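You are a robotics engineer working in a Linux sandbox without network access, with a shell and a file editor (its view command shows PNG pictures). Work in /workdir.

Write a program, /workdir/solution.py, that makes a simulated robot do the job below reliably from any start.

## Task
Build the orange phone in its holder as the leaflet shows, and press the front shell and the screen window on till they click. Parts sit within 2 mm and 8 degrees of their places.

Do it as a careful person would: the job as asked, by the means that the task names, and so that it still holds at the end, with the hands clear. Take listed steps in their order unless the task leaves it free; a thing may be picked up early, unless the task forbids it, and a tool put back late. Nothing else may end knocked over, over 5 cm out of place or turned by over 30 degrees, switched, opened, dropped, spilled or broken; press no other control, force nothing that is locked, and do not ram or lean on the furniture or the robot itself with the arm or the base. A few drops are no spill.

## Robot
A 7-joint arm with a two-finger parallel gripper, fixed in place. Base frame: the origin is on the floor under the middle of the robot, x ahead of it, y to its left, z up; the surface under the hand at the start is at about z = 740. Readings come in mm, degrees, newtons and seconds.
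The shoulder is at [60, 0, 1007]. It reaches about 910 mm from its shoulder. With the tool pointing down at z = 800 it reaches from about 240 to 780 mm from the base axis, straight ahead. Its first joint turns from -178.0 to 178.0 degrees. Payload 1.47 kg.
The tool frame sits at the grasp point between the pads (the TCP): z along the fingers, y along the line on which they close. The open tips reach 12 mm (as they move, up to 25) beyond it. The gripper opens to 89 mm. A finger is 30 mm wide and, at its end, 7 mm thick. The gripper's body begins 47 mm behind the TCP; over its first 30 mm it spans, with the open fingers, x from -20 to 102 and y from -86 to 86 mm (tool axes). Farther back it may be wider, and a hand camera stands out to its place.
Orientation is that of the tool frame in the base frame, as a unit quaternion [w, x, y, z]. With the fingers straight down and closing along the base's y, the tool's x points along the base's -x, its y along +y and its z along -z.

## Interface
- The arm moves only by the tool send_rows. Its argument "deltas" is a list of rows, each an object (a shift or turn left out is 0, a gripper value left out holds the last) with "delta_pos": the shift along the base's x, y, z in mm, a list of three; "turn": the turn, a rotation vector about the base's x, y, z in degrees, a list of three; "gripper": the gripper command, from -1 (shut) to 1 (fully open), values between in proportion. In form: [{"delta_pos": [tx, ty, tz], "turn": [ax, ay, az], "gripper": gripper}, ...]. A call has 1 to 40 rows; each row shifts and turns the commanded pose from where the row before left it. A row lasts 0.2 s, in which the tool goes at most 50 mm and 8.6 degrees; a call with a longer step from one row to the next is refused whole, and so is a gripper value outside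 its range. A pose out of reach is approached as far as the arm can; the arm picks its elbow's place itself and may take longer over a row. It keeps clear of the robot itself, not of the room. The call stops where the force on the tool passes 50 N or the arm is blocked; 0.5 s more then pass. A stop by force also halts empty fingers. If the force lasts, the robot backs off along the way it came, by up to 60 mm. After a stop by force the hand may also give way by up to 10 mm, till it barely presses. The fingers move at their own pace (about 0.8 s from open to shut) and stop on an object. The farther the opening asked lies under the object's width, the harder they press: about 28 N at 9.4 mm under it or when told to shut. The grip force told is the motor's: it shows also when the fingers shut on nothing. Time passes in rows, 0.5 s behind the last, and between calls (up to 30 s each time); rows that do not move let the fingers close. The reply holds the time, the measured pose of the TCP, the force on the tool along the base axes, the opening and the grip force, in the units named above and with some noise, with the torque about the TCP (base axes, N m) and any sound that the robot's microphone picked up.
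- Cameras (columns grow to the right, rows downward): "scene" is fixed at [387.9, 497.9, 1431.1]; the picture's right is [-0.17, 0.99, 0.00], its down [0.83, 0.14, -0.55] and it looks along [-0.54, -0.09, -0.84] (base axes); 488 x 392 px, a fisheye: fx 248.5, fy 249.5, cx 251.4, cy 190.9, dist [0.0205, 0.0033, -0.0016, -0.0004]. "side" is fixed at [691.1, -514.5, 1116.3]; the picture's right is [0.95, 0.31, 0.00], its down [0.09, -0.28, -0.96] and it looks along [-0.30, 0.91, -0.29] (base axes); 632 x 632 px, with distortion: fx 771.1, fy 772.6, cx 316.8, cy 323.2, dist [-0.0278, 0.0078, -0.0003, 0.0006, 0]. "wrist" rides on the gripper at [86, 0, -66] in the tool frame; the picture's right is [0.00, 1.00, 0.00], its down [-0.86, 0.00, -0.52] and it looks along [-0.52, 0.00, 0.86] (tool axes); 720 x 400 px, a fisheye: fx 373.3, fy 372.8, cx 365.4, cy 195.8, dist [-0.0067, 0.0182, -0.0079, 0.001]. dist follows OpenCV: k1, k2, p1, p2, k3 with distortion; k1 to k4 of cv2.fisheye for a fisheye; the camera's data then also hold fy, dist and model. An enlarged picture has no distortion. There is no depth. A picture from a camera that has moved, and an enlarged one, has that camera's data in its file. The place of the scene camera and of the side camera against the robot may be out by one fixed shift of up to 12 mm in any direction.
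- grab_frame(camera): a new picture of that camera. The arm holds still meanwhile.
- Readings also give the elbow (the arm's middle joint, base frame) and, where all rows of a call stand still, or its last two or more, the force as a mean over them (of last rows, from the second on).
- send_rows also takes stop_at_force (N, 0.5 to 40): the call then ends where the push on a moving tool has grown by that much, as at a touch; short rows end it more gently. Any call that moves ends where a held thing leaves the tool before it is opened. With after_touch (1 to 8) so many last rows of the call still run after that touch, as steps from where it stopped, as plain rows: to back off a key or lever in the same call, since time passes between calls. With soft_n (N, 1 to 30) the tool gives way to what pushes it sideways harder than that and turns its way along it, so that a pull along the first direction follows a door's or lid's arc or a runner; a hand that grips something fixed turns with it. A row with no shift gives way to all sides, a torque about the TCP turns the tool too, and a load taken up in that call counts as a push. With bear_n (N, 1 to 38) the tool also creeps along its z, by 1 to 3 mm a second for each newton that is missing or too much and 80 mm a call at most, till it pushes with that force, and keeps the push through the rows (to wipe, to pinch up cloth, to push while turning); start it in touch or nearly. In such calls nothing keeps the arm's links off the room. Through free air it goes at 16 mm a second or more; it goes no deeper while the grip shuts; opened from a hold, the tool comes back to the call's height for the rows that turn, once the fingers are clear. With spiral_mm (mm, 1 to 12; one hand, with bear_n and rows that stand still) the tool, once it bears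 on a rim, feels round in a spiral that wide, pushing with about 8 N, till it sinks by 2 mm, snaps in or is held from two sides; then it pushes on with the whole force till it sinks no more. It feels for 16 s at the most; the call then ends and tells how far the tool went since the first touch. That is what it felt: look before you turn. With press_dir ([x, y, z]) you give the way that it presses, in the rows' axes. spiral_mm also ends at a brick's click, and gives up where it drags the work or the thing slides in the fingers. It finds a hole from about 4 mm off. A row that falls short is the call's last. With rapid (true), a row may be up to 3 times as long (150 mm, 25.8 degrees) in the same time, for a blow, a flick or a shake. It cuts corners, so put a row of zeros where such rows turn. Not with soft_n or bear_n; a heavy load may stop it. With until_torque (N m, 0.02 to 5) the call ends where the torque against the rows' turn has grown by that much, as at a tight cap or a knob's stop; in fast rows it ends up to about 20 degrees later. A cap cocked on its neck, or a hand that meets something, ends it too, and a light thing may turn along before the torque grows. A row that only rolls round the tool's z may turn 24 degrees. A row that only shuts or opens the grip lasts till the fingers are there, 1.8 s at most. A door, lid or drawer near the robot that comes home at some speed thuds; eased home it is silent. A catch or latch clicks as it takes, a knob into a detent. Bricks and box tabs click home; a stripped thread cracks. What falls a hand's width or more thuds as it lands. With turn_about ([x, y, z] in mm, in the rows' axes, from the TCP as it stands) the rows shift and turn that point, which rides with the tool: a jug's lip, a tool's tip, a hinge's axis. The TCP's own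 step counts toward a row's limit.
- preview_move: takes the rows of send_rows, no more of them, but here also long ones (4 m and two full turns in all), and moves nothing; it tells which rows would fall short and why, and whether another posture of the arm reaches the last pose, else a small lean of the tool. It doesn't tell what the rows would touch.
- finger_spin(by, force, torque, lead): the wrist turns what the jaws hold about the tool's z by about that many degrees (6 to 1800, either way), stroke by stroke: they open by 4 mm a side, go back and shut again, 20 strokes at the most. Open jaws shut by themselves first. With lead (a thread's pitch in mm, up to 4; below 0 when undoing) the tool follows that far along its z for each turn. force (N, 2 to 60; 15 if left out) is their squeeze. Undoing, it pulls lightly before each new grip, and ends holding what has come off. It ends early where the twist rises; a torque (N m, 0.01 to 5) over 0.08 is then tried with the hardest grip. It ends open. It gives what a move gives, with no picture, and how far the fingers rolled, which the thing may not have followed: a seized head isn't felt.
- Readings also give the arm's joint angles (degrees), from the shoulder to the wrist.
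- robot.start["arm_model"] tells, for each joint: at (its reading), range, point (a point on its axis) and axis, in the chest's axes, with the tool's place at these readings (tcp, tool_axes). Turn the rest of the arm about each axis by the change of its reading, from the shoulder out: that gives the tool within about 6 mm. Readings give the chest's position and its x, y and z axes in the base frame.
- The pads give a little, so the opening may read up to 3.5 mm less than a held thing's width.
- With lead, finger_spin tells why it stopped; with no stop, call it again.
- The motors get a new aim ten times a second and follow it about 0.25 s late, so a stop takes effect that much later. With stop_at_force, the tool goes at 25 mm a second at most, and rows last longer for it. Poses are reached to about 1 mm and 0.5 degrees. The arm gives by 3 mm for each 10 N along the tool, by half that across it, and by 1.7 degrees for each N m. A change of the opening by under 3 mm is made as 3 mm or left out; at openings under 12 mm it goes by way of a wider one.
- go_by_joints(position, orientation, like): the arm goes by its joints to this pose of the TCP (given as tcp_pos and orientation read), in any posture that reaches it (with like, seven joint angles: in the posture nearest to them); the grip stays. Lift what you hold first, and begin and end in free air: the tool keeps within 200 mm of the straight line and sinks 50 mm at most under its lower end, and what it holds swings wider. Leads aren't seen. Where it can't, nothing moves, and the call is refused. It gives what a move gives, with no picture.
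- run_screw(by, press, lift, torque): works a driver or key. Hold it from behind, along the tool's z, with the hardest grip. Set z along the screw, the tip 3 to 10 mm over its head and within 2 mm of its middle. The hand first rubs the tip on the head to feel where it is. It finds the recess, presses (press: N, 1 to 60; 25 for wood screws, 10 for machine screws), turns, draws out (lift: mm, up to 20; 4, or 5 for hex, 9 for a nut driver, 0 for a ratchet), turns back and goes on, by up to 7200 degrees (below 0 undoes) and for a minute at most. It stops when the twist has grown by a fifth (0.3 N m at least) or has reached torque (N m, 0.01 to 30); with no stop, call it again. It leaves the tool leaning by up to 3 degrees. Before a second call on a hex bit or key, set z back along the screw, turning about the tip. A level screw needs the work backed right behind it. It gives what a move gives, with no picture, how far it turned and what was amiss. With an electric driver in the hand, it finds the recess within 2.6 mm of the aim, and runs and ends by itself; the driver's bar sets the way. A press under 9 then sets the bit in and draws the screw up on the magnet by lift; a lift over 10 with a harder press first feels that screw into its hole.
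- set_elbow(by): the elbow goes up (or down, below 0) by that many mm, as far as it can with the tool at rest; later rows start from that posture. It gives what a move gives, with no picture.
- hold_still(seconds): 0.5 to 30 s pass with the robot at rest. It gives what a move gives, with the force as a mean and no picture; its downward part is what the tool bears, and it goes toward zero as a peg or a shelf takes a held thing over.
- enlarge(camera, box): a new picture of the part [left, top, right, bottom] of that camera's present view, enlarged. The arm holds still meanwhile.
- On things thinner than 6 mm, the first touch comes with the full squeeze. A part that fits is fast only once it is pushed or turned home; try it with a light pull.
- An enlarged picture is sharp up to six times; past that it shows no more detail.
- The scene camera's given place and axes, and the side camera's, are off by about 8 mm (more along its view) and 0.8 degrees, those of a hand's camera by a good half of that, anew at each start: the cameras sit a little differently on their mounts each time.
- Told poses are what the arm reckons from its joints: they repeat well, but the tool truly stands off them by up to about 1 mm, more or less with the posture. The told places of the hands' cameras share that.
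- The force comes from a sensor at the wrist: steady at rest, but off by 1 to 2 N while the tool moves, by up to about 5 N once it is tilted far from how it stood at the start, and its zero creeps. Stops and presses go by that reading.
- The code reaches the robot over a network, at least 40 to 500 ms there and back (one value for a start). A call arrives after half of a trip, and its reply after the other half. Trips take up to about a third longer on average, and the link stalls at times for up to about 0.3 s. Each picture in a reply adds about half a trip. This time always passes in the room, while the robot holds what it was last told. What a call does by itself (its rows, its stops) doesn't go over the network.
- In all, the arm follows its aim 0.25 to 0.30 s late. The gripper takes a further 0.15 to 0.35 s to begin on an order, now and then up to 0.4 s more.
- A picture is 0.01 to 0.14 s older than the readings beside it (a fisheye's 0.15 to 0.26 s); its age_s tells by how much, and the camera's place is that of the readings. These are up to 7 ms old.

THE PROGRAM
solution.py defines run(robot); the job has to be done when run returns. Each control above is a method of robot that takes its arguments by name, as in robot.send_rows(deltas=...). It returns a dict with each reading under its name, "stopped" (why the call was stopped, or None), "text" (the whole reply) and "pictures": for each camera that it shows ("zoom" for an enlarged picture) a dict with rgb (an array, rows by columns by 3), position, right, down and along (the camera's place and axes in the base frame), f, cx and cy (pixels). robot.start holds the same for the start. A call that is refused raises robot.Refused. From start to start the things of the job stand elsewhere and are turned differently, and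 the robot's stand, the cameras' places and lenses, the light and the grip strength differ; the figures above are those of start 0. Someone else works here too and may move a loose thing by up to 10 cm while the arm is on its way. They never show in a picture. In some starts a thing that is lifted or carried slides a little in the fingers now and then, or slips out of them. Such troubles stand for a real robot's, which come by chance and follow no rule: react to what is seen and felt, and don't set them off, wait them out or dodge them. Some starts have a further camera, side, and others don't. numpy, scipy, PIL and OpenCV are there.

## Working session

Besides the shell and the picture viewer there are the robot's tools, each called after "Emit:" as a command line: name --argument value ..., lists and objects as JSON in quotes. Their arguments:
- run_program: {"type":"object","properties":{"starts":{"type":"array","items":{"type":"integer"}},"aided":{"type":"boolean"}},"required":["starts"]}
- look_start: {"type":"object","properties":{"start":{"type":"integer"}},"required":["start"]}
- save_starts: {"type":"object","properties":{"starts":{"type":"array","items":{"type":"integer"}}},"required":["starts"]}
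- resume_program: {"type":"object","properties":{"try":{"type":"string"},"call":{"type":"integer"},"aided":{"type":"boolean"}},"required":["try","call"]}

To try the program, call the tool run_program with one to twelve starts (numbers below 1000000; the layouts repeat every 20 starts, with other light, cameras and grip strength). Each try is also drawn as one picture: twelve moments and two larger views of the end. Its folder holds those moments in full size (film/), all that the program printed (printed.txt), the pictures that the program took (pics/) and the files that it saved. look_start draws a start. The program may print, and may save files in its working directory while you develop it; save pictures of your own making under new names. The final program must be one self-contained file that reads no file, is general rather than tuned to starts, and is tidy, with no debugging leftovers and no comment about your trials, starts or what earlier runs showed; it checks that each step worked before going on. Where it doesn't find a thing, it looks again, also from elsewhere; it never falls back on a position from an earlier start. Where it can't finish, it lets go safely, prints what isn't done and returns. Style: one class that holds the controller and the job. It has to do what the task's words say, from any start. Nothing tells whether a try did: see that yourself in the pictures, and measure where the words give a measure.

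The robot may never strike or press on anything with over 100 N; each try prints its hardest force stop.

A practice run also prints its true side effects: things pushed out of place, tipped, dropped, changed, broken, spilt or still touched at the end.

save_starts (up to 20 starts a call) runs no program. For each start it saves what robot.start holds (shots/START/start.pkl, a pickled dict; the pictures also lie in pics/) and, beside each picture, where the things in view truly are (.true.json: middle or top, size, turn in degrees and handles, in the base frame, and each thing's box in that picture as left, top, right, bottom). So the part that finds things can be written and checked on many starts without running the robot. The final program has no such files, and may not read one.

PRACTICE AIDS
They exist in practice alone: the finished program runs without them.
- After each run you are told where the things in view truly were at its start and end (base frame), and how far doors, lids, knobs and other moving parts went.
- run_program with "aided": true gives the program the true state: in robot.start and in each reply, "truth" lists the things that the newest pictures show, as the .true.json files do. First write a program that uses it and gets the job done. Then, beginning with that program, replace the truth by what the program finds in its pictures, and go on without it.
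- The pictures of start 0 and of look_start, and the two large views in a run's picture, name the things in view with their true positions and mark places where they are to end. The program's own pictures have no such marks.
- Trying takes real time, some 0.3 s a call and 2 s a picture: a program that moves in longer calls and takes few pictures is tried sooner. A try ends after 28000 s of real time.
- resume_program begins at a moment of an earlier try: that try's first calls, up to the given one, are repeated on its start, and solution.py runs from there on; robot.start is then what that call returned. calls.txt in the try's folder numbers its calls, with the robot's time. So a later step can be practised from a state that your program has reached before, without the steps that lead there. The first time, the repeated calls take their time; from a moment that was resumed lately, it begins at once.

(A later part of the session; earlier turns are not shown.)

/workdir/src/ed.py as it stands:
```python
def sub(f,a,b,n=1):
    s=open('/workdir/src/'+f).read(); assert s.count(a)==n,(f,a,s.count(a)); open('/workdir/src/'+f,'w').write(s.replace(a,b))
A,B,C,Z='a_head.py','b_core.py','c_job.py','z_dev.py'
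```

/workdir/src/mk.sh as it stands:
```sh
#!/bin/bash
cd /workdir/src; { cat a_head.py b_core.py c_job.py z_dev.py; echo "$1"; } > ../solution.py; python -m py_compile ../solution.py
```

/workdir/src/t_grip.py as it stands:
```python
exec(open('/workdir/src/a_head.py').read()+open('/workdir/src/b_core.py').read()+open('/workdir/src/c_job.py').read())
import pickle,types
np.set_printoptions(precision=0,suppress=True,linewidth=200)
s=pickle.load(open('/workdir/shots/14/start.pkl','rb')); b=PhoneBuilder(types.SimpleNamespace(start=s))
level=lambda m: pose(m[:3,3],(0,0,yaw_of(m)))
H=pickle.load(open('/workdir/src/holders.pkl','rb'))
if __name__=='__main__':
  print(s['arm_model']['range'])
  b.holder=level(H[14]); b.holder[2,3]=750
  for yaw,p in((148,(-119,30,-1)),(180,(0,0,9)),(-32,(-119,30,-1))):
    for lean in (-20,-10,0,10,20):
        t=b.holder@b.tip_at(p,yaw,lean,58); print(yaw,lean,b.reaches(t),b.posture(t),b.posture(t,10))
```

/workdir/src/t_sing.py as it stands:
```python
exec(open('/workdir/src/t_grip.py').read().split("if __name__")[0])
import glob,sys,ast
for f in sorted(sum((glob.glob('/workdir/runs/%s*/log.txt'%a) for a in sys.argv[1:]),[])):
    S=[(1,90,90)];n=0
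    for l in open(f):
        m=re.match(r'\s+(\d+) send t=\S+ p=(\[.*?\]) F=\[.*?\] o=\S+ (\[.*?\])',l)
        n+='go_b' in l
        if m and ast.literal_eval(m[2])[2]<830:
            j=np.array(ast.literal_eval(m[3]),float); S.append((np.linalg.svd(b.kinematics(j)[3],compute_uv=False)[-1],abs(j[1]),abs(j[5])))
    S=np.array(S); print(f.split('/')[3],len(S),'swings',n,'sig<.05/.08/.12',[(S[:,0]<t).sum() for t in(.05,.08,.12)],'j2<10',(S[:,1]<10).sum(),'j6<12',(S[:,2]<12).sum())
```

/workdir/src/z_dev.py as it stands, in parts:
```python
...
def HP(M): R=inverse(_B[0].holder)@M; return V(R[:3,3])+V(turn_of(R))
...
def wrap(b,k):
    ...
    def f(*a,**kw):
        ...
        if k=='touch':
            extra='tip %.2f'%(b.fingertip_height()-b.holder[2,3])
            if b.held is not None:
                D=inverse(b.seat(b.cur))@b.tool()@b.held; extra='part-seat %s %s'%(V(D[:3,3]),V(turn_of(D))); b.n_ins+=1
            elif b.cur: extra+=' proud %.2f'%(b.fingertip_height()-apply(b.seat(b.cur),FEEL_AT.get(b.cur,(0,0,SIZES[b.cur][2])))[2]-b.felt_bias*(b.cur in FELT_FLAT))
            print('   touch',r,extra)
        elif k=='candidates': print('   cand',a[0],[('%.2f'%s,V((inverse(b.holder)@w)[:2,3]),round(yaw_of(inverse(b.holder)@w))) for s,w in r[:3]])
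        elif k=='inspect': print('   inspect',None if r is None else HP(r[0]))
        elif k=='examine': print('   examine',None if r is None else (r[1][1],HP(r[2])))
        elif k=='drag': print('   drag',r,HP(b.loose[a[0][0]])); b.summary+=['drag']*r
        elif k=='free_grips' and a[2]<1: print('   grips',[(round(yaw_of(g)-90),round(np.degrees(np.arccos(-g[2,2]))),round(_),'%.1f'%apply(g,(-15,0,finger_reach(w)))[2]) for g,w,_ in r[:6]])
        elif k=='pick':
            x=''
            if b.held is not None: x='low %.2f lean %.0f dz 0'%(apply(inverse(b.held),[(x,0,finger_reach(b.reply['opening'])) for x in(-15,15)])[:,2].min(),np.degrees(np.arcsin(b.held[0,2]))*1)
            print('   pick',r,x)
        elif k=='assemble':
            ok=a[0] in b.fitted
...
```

Emit:
run_program --starts '[1152,1153,1154,1155,1156,1157,1158,1159,1164,1165,1166,1168]'

```text
start 1152: the program ran to its end; ended at 1422 s after 629 calls; force stops 0; side effects: none; picture: runs/034_start1152/film.png
truly, at the start (base frame, mm): rear housing middle [426.0, 519.0, 752.0], turned -46.0 degrees; phone cell middle [676.0, 304.0, 756.0], turned -47.0 degrees; ringer middle [720.0, 263.0, 756.0], turned -47.0 degrees; vibrator motor middle [583.0, 211.0, 756.0], turned -47.0 degrees; rear camera middle [624.0, 167.0, 756.0], turned -47.0 degrees; torch diode middle [547.0, 176.0, 756.0], turned -47.0 degrees; torch diode middle [588.0, 133.0, 756.0], turned -47.0 degrees; earphone connector middle [662.0, 121.0, 756.0], turned -47.0 degrees; aerial strip middle [640.0, 232.0, 756.0], turned -47.0 degrees; charging connector middle [628.0, 88.0, 756.0], turned -47.0 degrees; mouthpiece capsule middle [510.0, 142.0, 756.0], turned -47.0 degrees; main board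 middle [739.0, 191.0, 754.0], turned -47.0 degrees; phone screen middle [336.0, 431.0, 755.0], turned -46.0 degrees; earpiece middle [551.0, 98.0, 755.0], turned -47.0 degrees; call key strip middle [347.0, 314.0, 757.0], turned -46.0 degrees; number pad middle [281.0, 377.0, 757.0], turned -46.0 degrees
truly, at the end (base frame, mm): rear housing middle [533.0, 335.0, 756.0], turned -45.0 degrees; phone cell middle [523.0, 326.0, 755.0], turned -45.0 degrees; ringer middle [544.0, 364.0, 755.0], turned -48.0 degrees; vibrator motor middle [564.0, 343.0, 755.0], turned -45.0 degrees; rear camera middle [567.0, 367.0, 755.0], turned -45.0 degrees; torch diode middle [583.0, 370.0, 755.0], turned -45.0 degrees; torch diode middle [567.0, 386.0, 755.0], turned -45.0 degrees; earphone connector middle [553.0, 383.0, 755.0], turned -45.0 degrees; aerial strip middle [498.0, 300.0, 755.0], turned -45.0 degrees; charging connector middle [485.0, 298.0, 755.0], turned -45.0 degrees; mouthpiece capsule middle [498.0, 285.0, 755.0], turned -48.0 degrees; main board middle [533.0, 336.0, 760.0], turned -45.0 degrees; phone screen middle [550.0, 353.0, 762.0], turned -45.0 degrees; earpiece middle [574.0, 378.0, 762.0], turned -44.0 degrees; call key strip middle [523.0, 326.0, 763.0], turned -45.0 degrees; number pad middle [502.0, 305.0, 763.0], turned -45.0 degrees
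 | fitted 18

start 1153: the program ran to its end; ended at 944 s after 471 calls; force stops 0; side effects: none; picture: runs/034_start1153/film.png
truly, at the start (base frame, mm): rear housing middle [444.0, 416.0, 752.0], turned -43.0 degrees; phone cell middle [700.0, 212.0, 756.0], turned -45.0 degrees; ringer middle [745.0, 172.0, 756.0], turned -45.0 degrees; vibrator motor middle [609.0, 116.0, 756.0], turned -45.0 degrees; rear camera middle [652.0, 73.0, 756.0], turned -45.0 degrees; torch diode middle [574.0, 80.0, 756.0], turned -45.0 degrees; torch diode middle [616.0, 38.0, 756.0], turned -45.0 degrees; earphone connector middle [691.0, 28.0, 756.0], turned -45.0 degrees; aerial strip middle [666.0, 138.0, 756.0], turned -45.0 degrees; charging connector middle [657.0, -6.0, 756.0], turned -45.0 degrees; mouthpiece capsule middle [539.0, 45.0, 756.0], turned -45.0 degrees; main board middle [766.0, 100.0, 754.0], turned -45.0 degrees; phone screen middle [359.0, 324.0, 755.0], turned -43.0 degrees; earpiece middle [581.0, 3.0, 755.0], turned -45.0 degrees; call key strip middle [376.0, 207.0, 757.0], turned -43.0 degrees; number pad middle [306.0, 267.0, 757.0], turned -43.0 degrees
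truly, at the end (base frame, mm): rear housing middle [568.0, 229.0, 756.0], turned -45.0 degrees; phone cell middle [558.0, 219.0, 755.0], turned -46.0 degrees; ringer middle [580.0, 257.0, 755.0], turned -46.0 degrees; vibrator motor middle [599.0, 237.0, 755.0], turned -46.0 degrees; rear camera middle [603.0, 260.0, 755.0], turned -45.0 degrees; torch diode middle [619.0, 263.0, 755.0], turned -45.0 degrees; torch diode middle [603.0, 278.0, 755.0], turned -45.0 degrees; earphone connector middle [589.0, 276.0, 755.0], turned -45.0 degrees; aerial strip middle [534.0, 194.0, 755.0], turned -45.0 degrees; charging connector middle [520.0, 191.0, 755.0], turned -44.0 degrees; mouthpiece capsule middle [533.0, 179.0, 755.0], turned -46.0 degrees; main board middle [568.0, 228.0, 760.0], turned -45.0 degrees; phone screen middle [396.0, 313.0, 752.0], turned -51.0 degrees; earpiece middle [610.0, 269.0, 762.0], turned -46.0 degrees; call key strip middle [376.0, 207.0, 757.0], turned -43.0 degrees; number pad middle [306.0, 267.0, 757.0], turned -43.0 degrees
LOST CRASH                          ~~~~~~~~~~~~^^^^^^^^^^^^^^^^^^^
  File "solution.py", line 1706, in f
    elif k=='examine': print('   examine',None if r is None else (r[0][1],HP(r[1])))
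                                                                  ~~~~^^^
IndexError: invalid index to scalar variable.
 | fitted 13

start 1154: the program ran to its end; ended at 1357 s after 645 calls; force stops 0; side effects: none; picture: runs/034_start1154/film.png
truly, at the start (base frame, mm): rear housing middle [435.0, 418.0, 752.0], turned -44.0 degrees; phone cell middle [700.0, 215.0, 756.0], turned -50.0 degrees; ringer middle [742.0, 172.0, 756.0], turned -50.0 degrees; vibrator motor middle [601.0, 128.0, 756.0], turned -50.0 degrees; rear camera middle [640.0, 82.0, 756.0], turned -50.0 degrees; torch diode middle [563.0, 96.0, 756.0], turned -50.0 degrees; torch diode middle [601.0, 50.0, 756.0], turned -50.0 degrees; earphone connector middle [675.0, 33.0, 756.0], turned -50.0 degrees; aerial strip middle [660.0, 145.0, 756.0], turned -50.0 degrees; charging connector middle [638.0, 2.0, 756.0], turned -50.0 degrees; mouthpiece capsule middle [524.0, 64.0, 756.0], turned -50.0 degrees; main board middle [756.0, 98.0, 754.0], turned -50.0 degrees; phone screen middle [347.0, 328.0, 755.0], turned -44.0 degrees; earpiece middle [563.0, 18.0, 755.0], turned -50.0 degrees; call key strip middle [362.0, 210.0, 757.0], turned -44.0 degrees; number pad middle [294.0, 272.0, 757.0], turned -44.0 degrees
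truly, at the end (base frame, mm): rear housing middle [568.0, 229.0, 756.0], turned -45.0 degrees; phone cell middle [558.0, 220.0, 755.0], turned -45.0 degrees; ringer middle [579.0, 257.0, 755.0], turned -52.0 degrees; vibrator motor middle [598.0, 236.0, 755.0], turned -45.0 degrees; rear camera middle [603.0, 260.0, 755.0], turned -45.0 degrees; torch diode middle [618.0, 264.0, 755.0], turned -45.0 degrees; torch diode middle [603.0, 279.0, 755.0], turned -45.0 degrees; earphone connector middle [588.0, 276.0, 755.0], turned -46.0 degrees; aerial strip middle [533.0, 194.0, 755.0], turned -45.0 degrees; charging connector middle [520.0, 191.0, 755.0], turned -45.0 degrees; mouthpiece capsule middle [533.0, 178.0, 755.0], turned -52.0 degrees; main board middle [568.0, 229.0, 760.0], turned -45.0 degrees; phone screen middle [585.0, 246.0, 762.0], turned -45.0 degrees; earpiece middle [610.0, 270.0, 762.0], turned -45.0 degrees; call key strip middle [558.0, 219.0, 763.0], turned -45.0 degrees; number pad middle [537.0, 198.0, 763.0], turned -45.0 degrees
 | fitted 18

start 1155: the program ran to its end; ended at 1274 s after 651 calls; force stops 0; side effects: none; picture: runs/034_start1155/film.png
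truly, at the start (base frame, mm): rear housing middle [453.0, 339.0, 752.0], turned -51.0 degrees; phone cell middle [705.0, 136.0, 756.0], turned -46.0 degrees; ringer middle [750.0, 96.0, 756.0], turned -46.0 degrees; vibrator motor middle [614.0, 41.0, 756.0], turned -46.0 degrees; rear camera middle [656.0, -2.0, 756.0], turned -46.0 degrees; torch diode middle [578.0, 6.0, 756.0], turned -46.0 degrees; torch diode middle [620.0, -37.0, 756.0], turned -46.0 degrees; earphone connector middle [695.0, -48.0, 756.0], turned -46.0 degrees; aerial strip middle [671.0, 63.0, 756.0], turned -46.0 degrees; charging connector middle [661.0, -81.0, 756.0], turned -46.0 degrees; mouthpiece capsule middle [542.0, -29.0, 756.0], turned -46.0 degrees; main board middle [771.0, 24.0, 754.0], turned -46.0 degrees; phone screen middle [355.0, 260.0, 755.0], turned -51.0 degrees; earpiece middle [584.0, -72.0, 755.0], turned -46.0 degrees; call key strip middle [355.0, 142.0, 757.0], turned -51.0 degrees; number pad middle [295.0, 212.0, 757.0], turned -51.0 degrees
truly, at the end (base frame, mm): rear housing middle [569.0, 158.0, 756.0], turned -45.0 degrees; phone cell middle [559.0, 148.0, 755.0], turned -45.0 degrees; ringer middle [580.0, 187.0, 755.0], turned -46.0 degrees; vibrator motor middle [599.0, 166.0, 755.0], turned -45.0 degrees; rear camera middle [603.0, 190.0, 755.0], turned -45.0 degrees; torch diode middle [619.0, 193.0, 755.0], turned -45.0 degrees; torch diode middle [603.0, 208.0, 755.0], turned -45.0 degrees; earphone connector middle [589.0, 205.0, 755.0], turned -45.0 degrees; aerial strip middle [534.0, 123.0, 755.0], turned -45.0 degrees; charging connector middle [521.0, 120.0, 755.0], turned -46.0 degrees; mouthpiece capsule middle [533.0, 108.0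, 755.0], turned -46.0 degrees; main board middle [569.0, 158.0, 760.0], turned -45.0 degrees; phone screen middle [586.0, 175.0, 762.0], turned -45.0 degrees; earpiece middle [610.0, 199.0, 762.0], turned -45.0 degrees; call key strip middle [558.0, 148.0, 763.0], turned -45.0 degrees; number pad middle [538.0, 127.0, 763.0], turned -45.0 degrees
 | fitted 18

start 1156: the program ran to its end; ended at 943 s after 441 calls; force stops 0; side effects: none; picture: runs/034_start1156/film.png
truly, at the start (base frame, mm): rear housing middle [399.0, 525.0, 752.0], turned -44.0 degrees; phone cell middle [676.0, 307.0, 756.0], turned -43.0 degrees; ringer middle [722.0, 269.0, 756.0], turned -43.0 degrees; vibrator motor middle [588.0, 209.0, 756.0], turned -43.0 degrees; rear camera middle [631.0, 167.0, 756.0], turned -43.0 degrees; torch diode middle [553.0, 172.0, 756.0], turned -43.0 degrees; torch diode middle [597.0, 131.0, 756.0], turned -43.0 degrees; earphone connector middle [672.0, 123.0, 756.0], turned -43.0 degrees; aerial strip middle [644.0, 233.0, 756.0], turned -43.0 degrees; charging connector middle [639.0, 88.0, 756.0], turned -43.0 degrees; mouthpiece capsule middle [519.0, 136.0, 756.0], turned -43.0 degrees; main board middle [745.0, 197.0, 754.0], turned -43.0 degrees; phone screen middle [311.0, 434.0, 755.0], turned -44.0 degrees; earpiece middle [563.0, 95.0, 755.0], turned -43.0 degrees; call key strip middle [326.0, 317.0, 757.0], turned -44.0 degrees; number pad middle [258.0, 379.0, 757.0], turned -44.0 degrees
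truly, at the end (base frame, mm): rear housing middle [533.0, 335.0, 756.0], turned -45.0 degrees; phone cell middle [523.0, 325.0, 755.0], turned -45.0 degrees; ringer middle [544.0, 363.0, 755.0], turned -45.0 degrees; vibrator motor middle [563.0, 343.0, 755.0], turned -44.0 degrees; rear camera middle [568.0, 367.0, 755.0], turned -45.0 degrees; torch diode middle [568.0, 385.0, 755.0], turned -45.0 degrees; torch diode middle [583.0, 370.0, 755.0], turned -45.0 degrees; earphone connector middle [553.0, 382.0, 755.0], turned -44.0 degrees; aerial strip middle [498.0, 300.0, 755.0], turned -45.0 degrees; charging connector middle [485.0, 297.0, 755.0], turned -44.0 degrees; mouthpiece capsule middle [498.0, 284.0, 755.0], turned -42.0 degrees; main board middle [533.0, 335.0, 760.0], turned -45.0 degrees; phone screen middle [311.0, 434.0, 755.0], turned -44.0 degrees; earpiece middle [607.0, 338.0, 742.0], turned -14.0 degrees; call key strip middle [326.0, 317.0, 757.0], turned -44.0 degrees; number pad middle [258.0, 379.0, 757.0], turned -44.0 degrees
LOST CRASH                          ~~~~~~~~~~~~^^^^^^^^^^^^^^^^^^^
  File "solution.py", line 1706, in f
    elif k=='examine': print('   examine',None if r is None else (r[0][1],HP(r[1])))
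                                                                  ~~~~^^^
IndexError: invalid index to scalar variable.
 | fitted 12

start 1157: the program ran to its end; ended at 1398 s after 682 calls; force stops 0; side effects: none; picture: runs/034_start1157/film.png
truly, at the start (base frame, mm): rear housing middle [424.0, 383.0, 752.0], turned -45.0 degrees; phone cell middle [681.0, 169.0, 756.0], turned -47.0 degrees; ringer middle [724.0, 128.0, 756.0], turned -47.0 degrees; vibrator motor middle [587.0, 77.0, 756.0], turned -47.0 degrees; rear camera middle [628.0, 33.0, 756.0], turned -47.0 degrees; torch diode middle [550.0, 43.0, 756.0], turned -47.0 degrees; torch diode middle [591.0, -1.0, 756.0], turned -47.0 degrees; earphone connector middle [666.0, -14.0, 756.0], turned -47.0 degrees; aerial strip middle [644.0, 97.0, 756.0], turned -47.0 degrees; charging connector middle [630.0, -47.0, 756.0], turned -47.0 degrees; mouthpiece capsule middle [514.0, 8.0, 756.0], turned -47.0 degrees; main board middle [743.0, 55.0, 754.0], turned -47.0 degrees; phone screen middle [334.0, 293.0, 755.0], turned -45.0 degrees; earpiece middle [554.0, -35.0, 755.0], turned -47.0 degrees; call key strip middle [347.0, 176.0, 757.0], turned -45.0 degrees; number pad middle [280.0, 239.0, 757.0], turned -45.0 degrees
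truly, at the end (base frame, mm): rear housing middle [533.0, 194.0, 756.0], turned -45.0 degrees; phone cell middle [523.0, 185.0, 755.0], turned -45.0 degrees; ringer middle [544.0, 222.0, 755.0], turned -48.0 degrees; vibrator motor middle [563.0, 202.0, 755.0], turned -45.0 degrees; rear camera middle [567.0, 226.0, 755.0], turned -45.0 degrees; torch diode middle [583.0, 229.0, 755.0], turned -45.0 degrees; torch diode middle [567.0, 244.0, 755.0], turned -45.0 degrees; earphone connector middle [553.0, 241.0, 755.0], turned -44.0 degrees; aerial strip middle [499.0, 159.0, 755.0], turned -45.0 degrees; charging connector middle [485.0, 157.0, 755.0], turned -45.0 degrees; mouthpiece capsule middle [498.0, 144.0, 755.0], turned -49.0 degrees; main board middle [533.0, 194.0, 760.0], turned -45.0 degrees; phone screen middle [550.0, 211.0, 762.0], turned -45.0 degrees; earpiece middle [574.0, 236.0, 762.0], turned -44.0 degrees; call key strip middle [523.0, 184.0, 763.0], turned -45.0 degrees; number pad middle [502.0, 164.0, 763.0], turned -45.0 degrees
board:1/5 | fitted 18

start 1158: the program ran to its end; ended at 1465 s after 638 calls; force stops 0; side effects: none; picture: runs/034_start1158/film.png
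truly, at the start (base frame, mm): rear housing middle [338.0, 509.0, 752.0], turned -44.0 degrees; phone cell middle [594.0, 325.0, 756.0], turned -44.0 degrees; ringer middle [640.0, 287.0, 756.0], turned -44.0 degrees; vibrator motor middle [505.0, 227.0, 756.0], turned -44.0 degrees; rear camera middle [549.0, 186.0, 756.0], turned -44.0 degrees; torch diode middle [471.0, 191.0, 756.0], turned -44.0 degrees; torch diode middle [514.0, 150.0, 756.0], turned -44.0 degrees; earphone connector middle [589.0, 141.0, 756.0], turned -44.0 degrees; aerial strip middle [561.0, 251.0, 756.0], turned -44.0 degrees; charging connector middle [556.0, 107.0, 756.0], turned -44.0 degrees; mouthpiece capsule middle [436.0, 155.0, 756.0], turned -44.0 degrees; main board middle [663.0, 215.0, 754.0], turned -44.0 degrees; phone screen middle [251.0, 418.0, 755.0], turned -44.0 degrees; earpiece middle [479.0, 114.0, 755.0], turned -44.0 degrees; call key strip middle [266.0, 301.0, 757.0], turned -44.0 degrees; number pad middle [198.0, 363.0, 757.0], turned -44.0 degrees
truly, at the end (base frame, mm): rear housing middle [462.0, 335.0, 756.0], turned -45.0 degrees; phone cell middle [452.0, 325.0, 755.0], turned -45.0 degrees; ringer middle [473.0, 363.0, 755.0], turned -45.0 degrees; vibrator motor middle [492.0, 343.0, 755.0], turned -45.0 degrees; rear camera middle [497.0, 367.0, 755.0], turned -45.0 degrees; torch diode middle [512.0, 370.0, 755.0], turned -45.0 degrees; torch diode middle [496.0, 385.0, 755.0], turned -45.0 degrees; earphone connector middle [482.0, 383.0, 755.0], turned -45.0 degrees; aerial strip middle [427.0, 301.0, 755.0], turned -45.0 degrees; charging connector middle [414.0, 297.0, 755.0], turned -45.0 degrees; mouthpiece capsule middle [427.0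, 285.0, 755.0], turned -44.0 degrees; main board middle [462.0, 335.0, 760.0], turned -45.0 degrees; phone screen middle [478.0, 353.0, 762.0], turned -45.0 degrees; earpiece middle [503.0, 377.0, 762.0], turned -44.0 degrees; call key strip middle [451.0, 325.0, 763.0], turned -45.0 degrees; number pad middle [431.0, 305.0, 763.0], turned -45.0 degrees
 | fitted 18

start 1159: the program ran to its end; ended at 1348 s after 642 calls; force stops 0; side effects: none; picture: runs/034_start1159/film.png
truly, at the start (base frame, mm): rear housing middle [303.0, 496.0, 752.0], turned -44.0 degrees; phone cell middle [563.0, 270.0, 756.0], turned -45.0 degrees; ringer middle [608.0, 230.0, 756.0], turned -45.0 degrees; vibrator motor middle [472.0, 174.0, 756.0], turned -45.0 degrees; rear camera middle [515.0, 131.0, 756.0], turned -45.0 degrees; torch diode middle [437.0, 138.0, 756.0], turned -45.0 degrees; torch diode middle [479.0, 96.0, 756.0], turned -45.0 degrees; earphone connector middle [554.0, 86.0, 756.0], turned -45.0 degrees; aerial strip middle [529.0, 196.0, 756.0], turned -45.0 degrees; charging connector middle [520.0, 52.0, 756.0], turned -45.0 degrees; mouthpiece capsule middle [402.0, 103.0, 756.0], turned -45.0 degrees; main board middle [629.0, 158.0, 754.0], turned -45.0 degrees; phone screen middle [216.0, 404.0, 755.0], turned -44.0 degrees; earpiece middle [444.0, 61.0, 755.0], turned -45.0 degrees; call key strip middle [232.0, 287.0, 757.0], turned -44.0 degrees; number pad middle [163.0, 349.0, 757.0], turned -44.0 degrees
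truly, at the end (base frame, mm): rear housing middle [427.0, 300.0, 756.0], turned -45.0 degrees; phone cell middle [417.0, 290.0, 755.0], turned -46.0 degrees; ringer middle [438.0, 329.0, 755.0], turned -45.0 degrees; vibrator motor middle [457.0, 308.0, 755.0], turned -45.0 degrees; rear camera middle [462.0, 332.0, 755.0], turned -45.0 degrees; torch diode middle [461.0, 350.0, 755.0], turned -46.0 degrees; torch diode middle [477.0, 334.0, 755.0], turned -45.0 degrees; earphone connector middle [447.0, 347.0, 755.0], turned -45.0 degrees; aerial strip middle [392.0, 265.0, 755.0], turned -45.0 degrees; charging connector middle [379.0, 262.0, 755.0], turned -44.0 degrees; mouthpiece capsule middle [392.0, 250.0, 755.0], turned -45.0 degrees; main board middle [427.0, 300.0, 760.0], turned -45.0 degrees; phone screen middle [444.0, 317.0, 762.0], turned -45.0 degrees; earpiece middle [468.0, 341.0, 762.0], turned -45.0 degrees; call key strip middle [416.0, 290.0, 763.0], turned -45.0 degrees; number pad middle [396.0, 270.0, 763.0], turned -45.0 degrees
window:1/3 | fitted 18

start 1164: the program ran to its end; ended at 1630 s after 688 calls; force stops 0; side effects: none; picture: runs/034_start1164/film.png
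truly, at the start (base frame, mm): rear housing middle [514.0, 128.0, 752.0], turned -92.0 degrees; phone cell middle [538.0, -200.0, 756.0], turned -85.0 degrees; ringer middle [548.0, -259.0, 756.0], turned -85.0 degrees; vibrator motor middle [407.0, -216.0, 756.0], turned -85.0 degrees; rear camera middle [413.0, -275.0, 756.0], turned -85.0 degrees; torch diode middle [357.0, -220.0, 756.0], turned -85.0 degrees; torch diode middle [363.0, -280.0, 756.0], turned -85.0 degrees; earphone connector middle [414.0, -335.0, 756.0], turned -85.0 degrees; aerial strip middle [465.0, -235.0, 756.0], turned -85.0 degrees; charging connector middle [366.0, -340.0, 756.0], turned -85.0 degrees; mouthpiece capsule middle [308.0, -224.0, 756.0], turned -85.0 degrees; main board middle [518.0, -328.0, 754.0], turned -85.0 degrees; phone screen middle [388.0, 132.0, 755.0], turned -92.0 degrees; earpiece middle [313.0, -284.0, 755.0], turned -85.0 degrees; call key strip middle [311.0, 43.0, 757.0], turned -92.0 degrees; number pad middle [311.0, 135.0, 757.0], turned -92.0 degrees
truly, at the end (base frame, mm): rear housing middle [464.0, -90.0, 756.0], turned -90.0 degrees; phone cell middle [450.0, -90.0, 755.0], turned -90.0 degrees; ringer middle [492.0, -78.0, 755.0], turned -87.0 degrees; vibrator motor middle [491.0, -106.0, 755.0], turned -90.0 degrees; rear camera middle [511.0, -92.0, 755.0], turned -89.0 degrees; torch diode middle [524.0, -100.0, 755.0], turned -90.0 degrees; torch diode middle [524.0, -79.0, 755.0], turned -90.0 degrees; earphone connector middle [511.0, -71.0, 755.0], turned -90.0 degrees; aerial strip middle [415.0, -89.0, 755.0], turned -90.0 degrees; charging connector middle [404.0, -83.0, 755.0], turned -90.0 degrees; mouthpiece capsule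 middle [404.0, -101.0, 755.0], turned -84.0 degrees; main board middle [464.0, -89.0, 760.0], turned -90.0 degrees; phone screen middle [487.0, -89.0, 762.0], turned -90.0 degrees; earpiece middle [522.0, -89.0, 762.0], turned -90.0 degrees; call key strip middle [450.0, -89.0, 763.0], turned -90.0 degrees; number pad middle [421.0, -90.0, 763.0], turned -90.0 degrees
window:1/4 | fitted 18

start 1165: the program ran to its end; ended at 1443 s after 669 calls; force stops 0; side effects: none; picture: runs/034_start1165/film.png
truly, at the start (base frame, mm): rear housing middle [516.0, 71.0, 752.0], turned -92.0 degrees; phone cell middle [535.0, -254.0, 756.0], turned -91.0 degrees; ringer middle [538.0, -314.0, 756.0], turned -91.0 degrees; vibrator motor middle [403.0, -257.0, 756.0], turned -91.0 degrees; rear camera middle [402.0, -317.0, 756.0], turned -91.0 degrees; torch diode middle [353.0, -256.0, 756.0], turned -91.0 degrees; torch diode middle [352.0, -316.0, 756.0], turned -91.0 degrees; earphone connector middle [398.0, -377.0, 756.0], turned -91.0 degrees; aerial strip middle [459.0, -281.0, 756.0], turned -91.0 degrees; charging connector middle [350.0, -376.0, 756.0], turned -91.0 degrees; mouthpiece capsule middle [303.0, -256.0, 756.0], turned -91.0 degrees; main board middle [502.0, -380.0, 754.0], turned -91.0 degrees; phone screen middle [390.0, 76.0, 755.0], turned -92.0 degrees; earpiece middle [302.0, -316.0, 755.0], turned -91.0 degrees; call key strip middle [312.0, -13.0, 757.0], turned -92.0 degrees; number pad middle [313.0, 80.0, 757.0], turned -92.0 degrees
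truly, at the end (base frame, mm): rear housing middle [464.0, -140.0, 756.0], turned -90.0 degrees; phone cell middle [450.0, -140.0, 755.0], turned -90.0 degrees; ringer middle [492.0, -127.0, 755.0], turned -92.0 degrees; vibrator motor middle [491.0, -155.0, 755.0], turned -90.0 degrees; rear camera middle [511.0, -142.0, 755.0], turned -90.0 degrees; torch diode middle [524.0, -150.0, 755.0], turned -90.0 degrees; torch diode middle [524.0, -129.0, 755.0], turned -90.0 degrees; earphone connector middle [511.0, -120.0, 755.0], turned -90.0 degrees; aerial strip middle [415.0, -140.0, 755.0], turned -90.0 degrees; charging connector middle [404.0, -133.0, 755.0], turned -90.0 degrees; mouthpiece capsule middle [404.0, -151.0, 755.0], turned -92.0 degrees; main board middle [464.0, -140.0, 760.0], turned -90.0 degrees; phone screen middle [488.0, -140.0, 762.0], turned -90.0 degrees; earpiece middle [523.0, -140.0, 762.0], turned -89.0 degrees; call key strip middle [450.0, -140.0, 763.0], turned -90.0 degrees; number pad middle [421.0, -140.0, 763.0], turned -90.0 degrees
noswing window:1/4 | fitted 18

start 1166: the program ran to its end; ended at 1474 s after 695 calls; force stops 0; side effects: none; picture: runs/034_start1166/film.png
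truly, at the start (base frame, mm): rear housing middle [513.0, 36.0, 752.0], turned -88.0 degrees; phone cell middle [547.0, -281.0, 756.0], turned -91.0 degrees; ringer middle [551.0, -341.0, 756.0], turned -91.0 degrees; vibrator motor middle [415.0, -283.0, 756.0], turned -91.0 degrees; rear camera middle [415.0, -343.0, 756.0], turned -91.0 degrees; torch diode middle [365.0, -283.0, 756.0], turned -91.0 degrees; torch diode middle [365.0, -343.0, 756.0], turned -91.0 degrees; earphone connector middle [410.0, -403.0, 756.0], turned -91.0 degrees; aerial strip middle [471.0, -308.0, 756.0], turned -91.0 degrees; charging connector middle [362.0, -403.0, 756.0], turned -91.0 degrees; mouthpiece capsule middle [315.0, -282.0, 756.0], turned -91.0 degrees; main board middle [514.0, -406.0, 754.0], turned -91.0 degrees; phone screen middle [387.0, 31.0, 755.0], turned -88.0 degrees; earpiece middle [315.0, -342.0, 755.0], turned -91.0 degrees; call key strip middle [317.0, -64.0, 757.0], turned -88.0 degrees; number pad middle [310.0, 28.0, 757.0], turned -88.0 degrees
truly, at the end (base frame, mm): rear housing middle [464.0, -190.0, 756.0], turned -90.0 degrees; phone cell middle [450.0, -190.0, 755.0], turned -90.0 degrees; ringer middle [492.0, -178.0, 755.0], turned -92.0 degrees; vibrator motor middle [491.0, -206.0, 755.0], turned -90.0 degrees; rear camera middle [511.0, -192.0, 755.0], turned -89.0 degrees; torch diode middle [524.0, -201.0, 755.0], turned -89.0 degrees; torch diode middle [523.0, -179.0, 755.0], turned -90.0 degrees; earphone connector middle [512.0, -171.0, 755.0], turned -90.0 degrees; aerial strip middle [414.0, -190.0, 755.0], turned -90.0 degrees; charging connector middle [403.0, -183.0, 755.0], turned -90.0 degrees; mouthpiece capsule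 middle [403.0, -201.0, 755.0], turned -92.0 degrees; main board middle [463.0, -190.0, 760.0], turned -90.0 degrees; phone screen middle [487.0, -191.0, 762.0], turned -90.0 degrees; earpiece middle [522.0, -190.0, 762.0], turned -90.0 degrees; call key strip middle [449.0, -190.0, 763.0], turned -90.0 degrees; number pad middle [420.0, -191.0, 763.0], turned -90.0 degrees
noswing window:1/3 | fitted 18

start 1168: the program ran to its end; ended at 1392 s after 662 calls; force stops 0; side effects: none; picture: runs/034_start1168/film.png
truly, at the start (base frame, mm): rear housing middle [506.0, 114.0, 752.0], turned -89.0 degrees; phone cell middle [556.0, -191.0, 756.0], turned -90.0 degrees; ringer middle [560.0, -251.0, 756.0], turned -90.0 degrees; vibrator motor middle [424.0, -195.0, 756.0], turned -90.0 degrees; rear camera middle [424.0, -255.0, 756.0], turned -90.0 degrees; torch diode middle [374.0, -195.0, 756.0], turned -90.0 degrees; torch diode middle [374.0, -255.0, 756.0], turned -90.0 degrees; earphone connector middle [420.0, -315.0, 756.0], turned -90.0 degrees; aerial strip middle [480.0, -219.0, 756.0], turned -90.0 degrees; charging connector middle [372.0, -315.0, 756.0], turned -90.0 degrees; mouthpiece capsule middle [324.0, -195.0, 756.0], turned -90.0 degrees; main board middle [524.0, -317.0, 754.0], turned -90.0 degrees; phone screen middle [380.0, 112.0, 755.0], turned -89.0 degrees; earpiece middle [324.0, -255.0, 755.0], turned -90.0 degrees; call key strip middle [308.0, 19.0, 757.0], turned -89.0 degrees; number pad middle [303.0, 111.0, 757.0], turned -89.0 degrees
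truly, at the end (base frame, mm): rear housing middle [464.0, -90.0, 756.0], turned -90.0 degrees; phone cell middle [449.0, -90.0, 755.0], turned -90.0 degrees; ringer middle [492.0, -78.0, 755.0], turned -91.0 degrees; vibrator motor middle [491.0, -106.0, 755.0], turned -90.0 degrees; rear camera middle [511.0, -92.0, 755.0], turned -90.0 degrees; torch diode middle [523.0, -101.0, 755.0], turned -90.0 degrees; torch diode middle [523.0, -79.0, 755.0], turned -90.0 degrees; earphone connector middle [511.0, -71.0, 755.0], turned -90.0 degrees; aerial strip middle [415.0, -90.0, 755.0], turned -90.0 degrees; charging connector middle [403.0, -83.0, 755.0], turned -90.0 degrees; mouthpiece capsule middle [403.0, -101.0, 755.0], turned -90.0 degrees; main board middle [464.0, -90.0, 760.0], turned -90.0 degrees; phone screen middle [488.0, -90.0, 762.0], turned -90.0 degrees; earpiece middle [522.0, -90.0, 762.0], turned -90.0 degrees; call key strip middle [450.0, -90.0, 763.0], turned -90.0 degrees; number pad middle [420.0, -90.0, 763.0], turned -90.0 degrees
 | fitted 18
```

```bash
cd /workdir/src && cat > /tmp/e.py <<'E'
from ed import *
sub(Z,"(r[0][1],HP(r[1])))","(r[1][1],HP(r[2])))")
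E
PYTHONPATH=. python /tmp/e.py; grep -n "k=='examine'" z_dev.py | cut -c1-140; python t_sing.py 034_start116 | sed 's/np.int64//g'; ./mk.sh "short(); TOSS=lambda g:[str(g.choice(BIG)),str(g.choice(BIG)),str(g.choice(SMALL))]"; tail -1 ../solution.py
```

```text
62:        if k=='examine': print('EXAMINE',HP(a[1]),a[2])
83:        elif k=='examine': print('   examine',None if r is None else (r[1][1],HP(r[2])))
034_start1164 90 swings 26 sig<.05/.08/.12 [(0), (4), (6)] j2<10 5 j6<12 7
034_start1165 88 swings 24 sig<.05/.08/.12 [(0), (2), (5)] j2<10 2 j6<12 6
034_start1166 90 swings 25 sig<.05/.08/.12 [(0), (0), (0)] j2<10 2 j6<12 5
034_start1168 91 swings 30 sig<.05/.08/.12 [(0), (4), (11)] j2<10 4 j6<12 6
short(); TOSS=lambda g:[str(g.choice(BIG)),str(g.choice(BIG)),str(g.choice(SMALL))]
```

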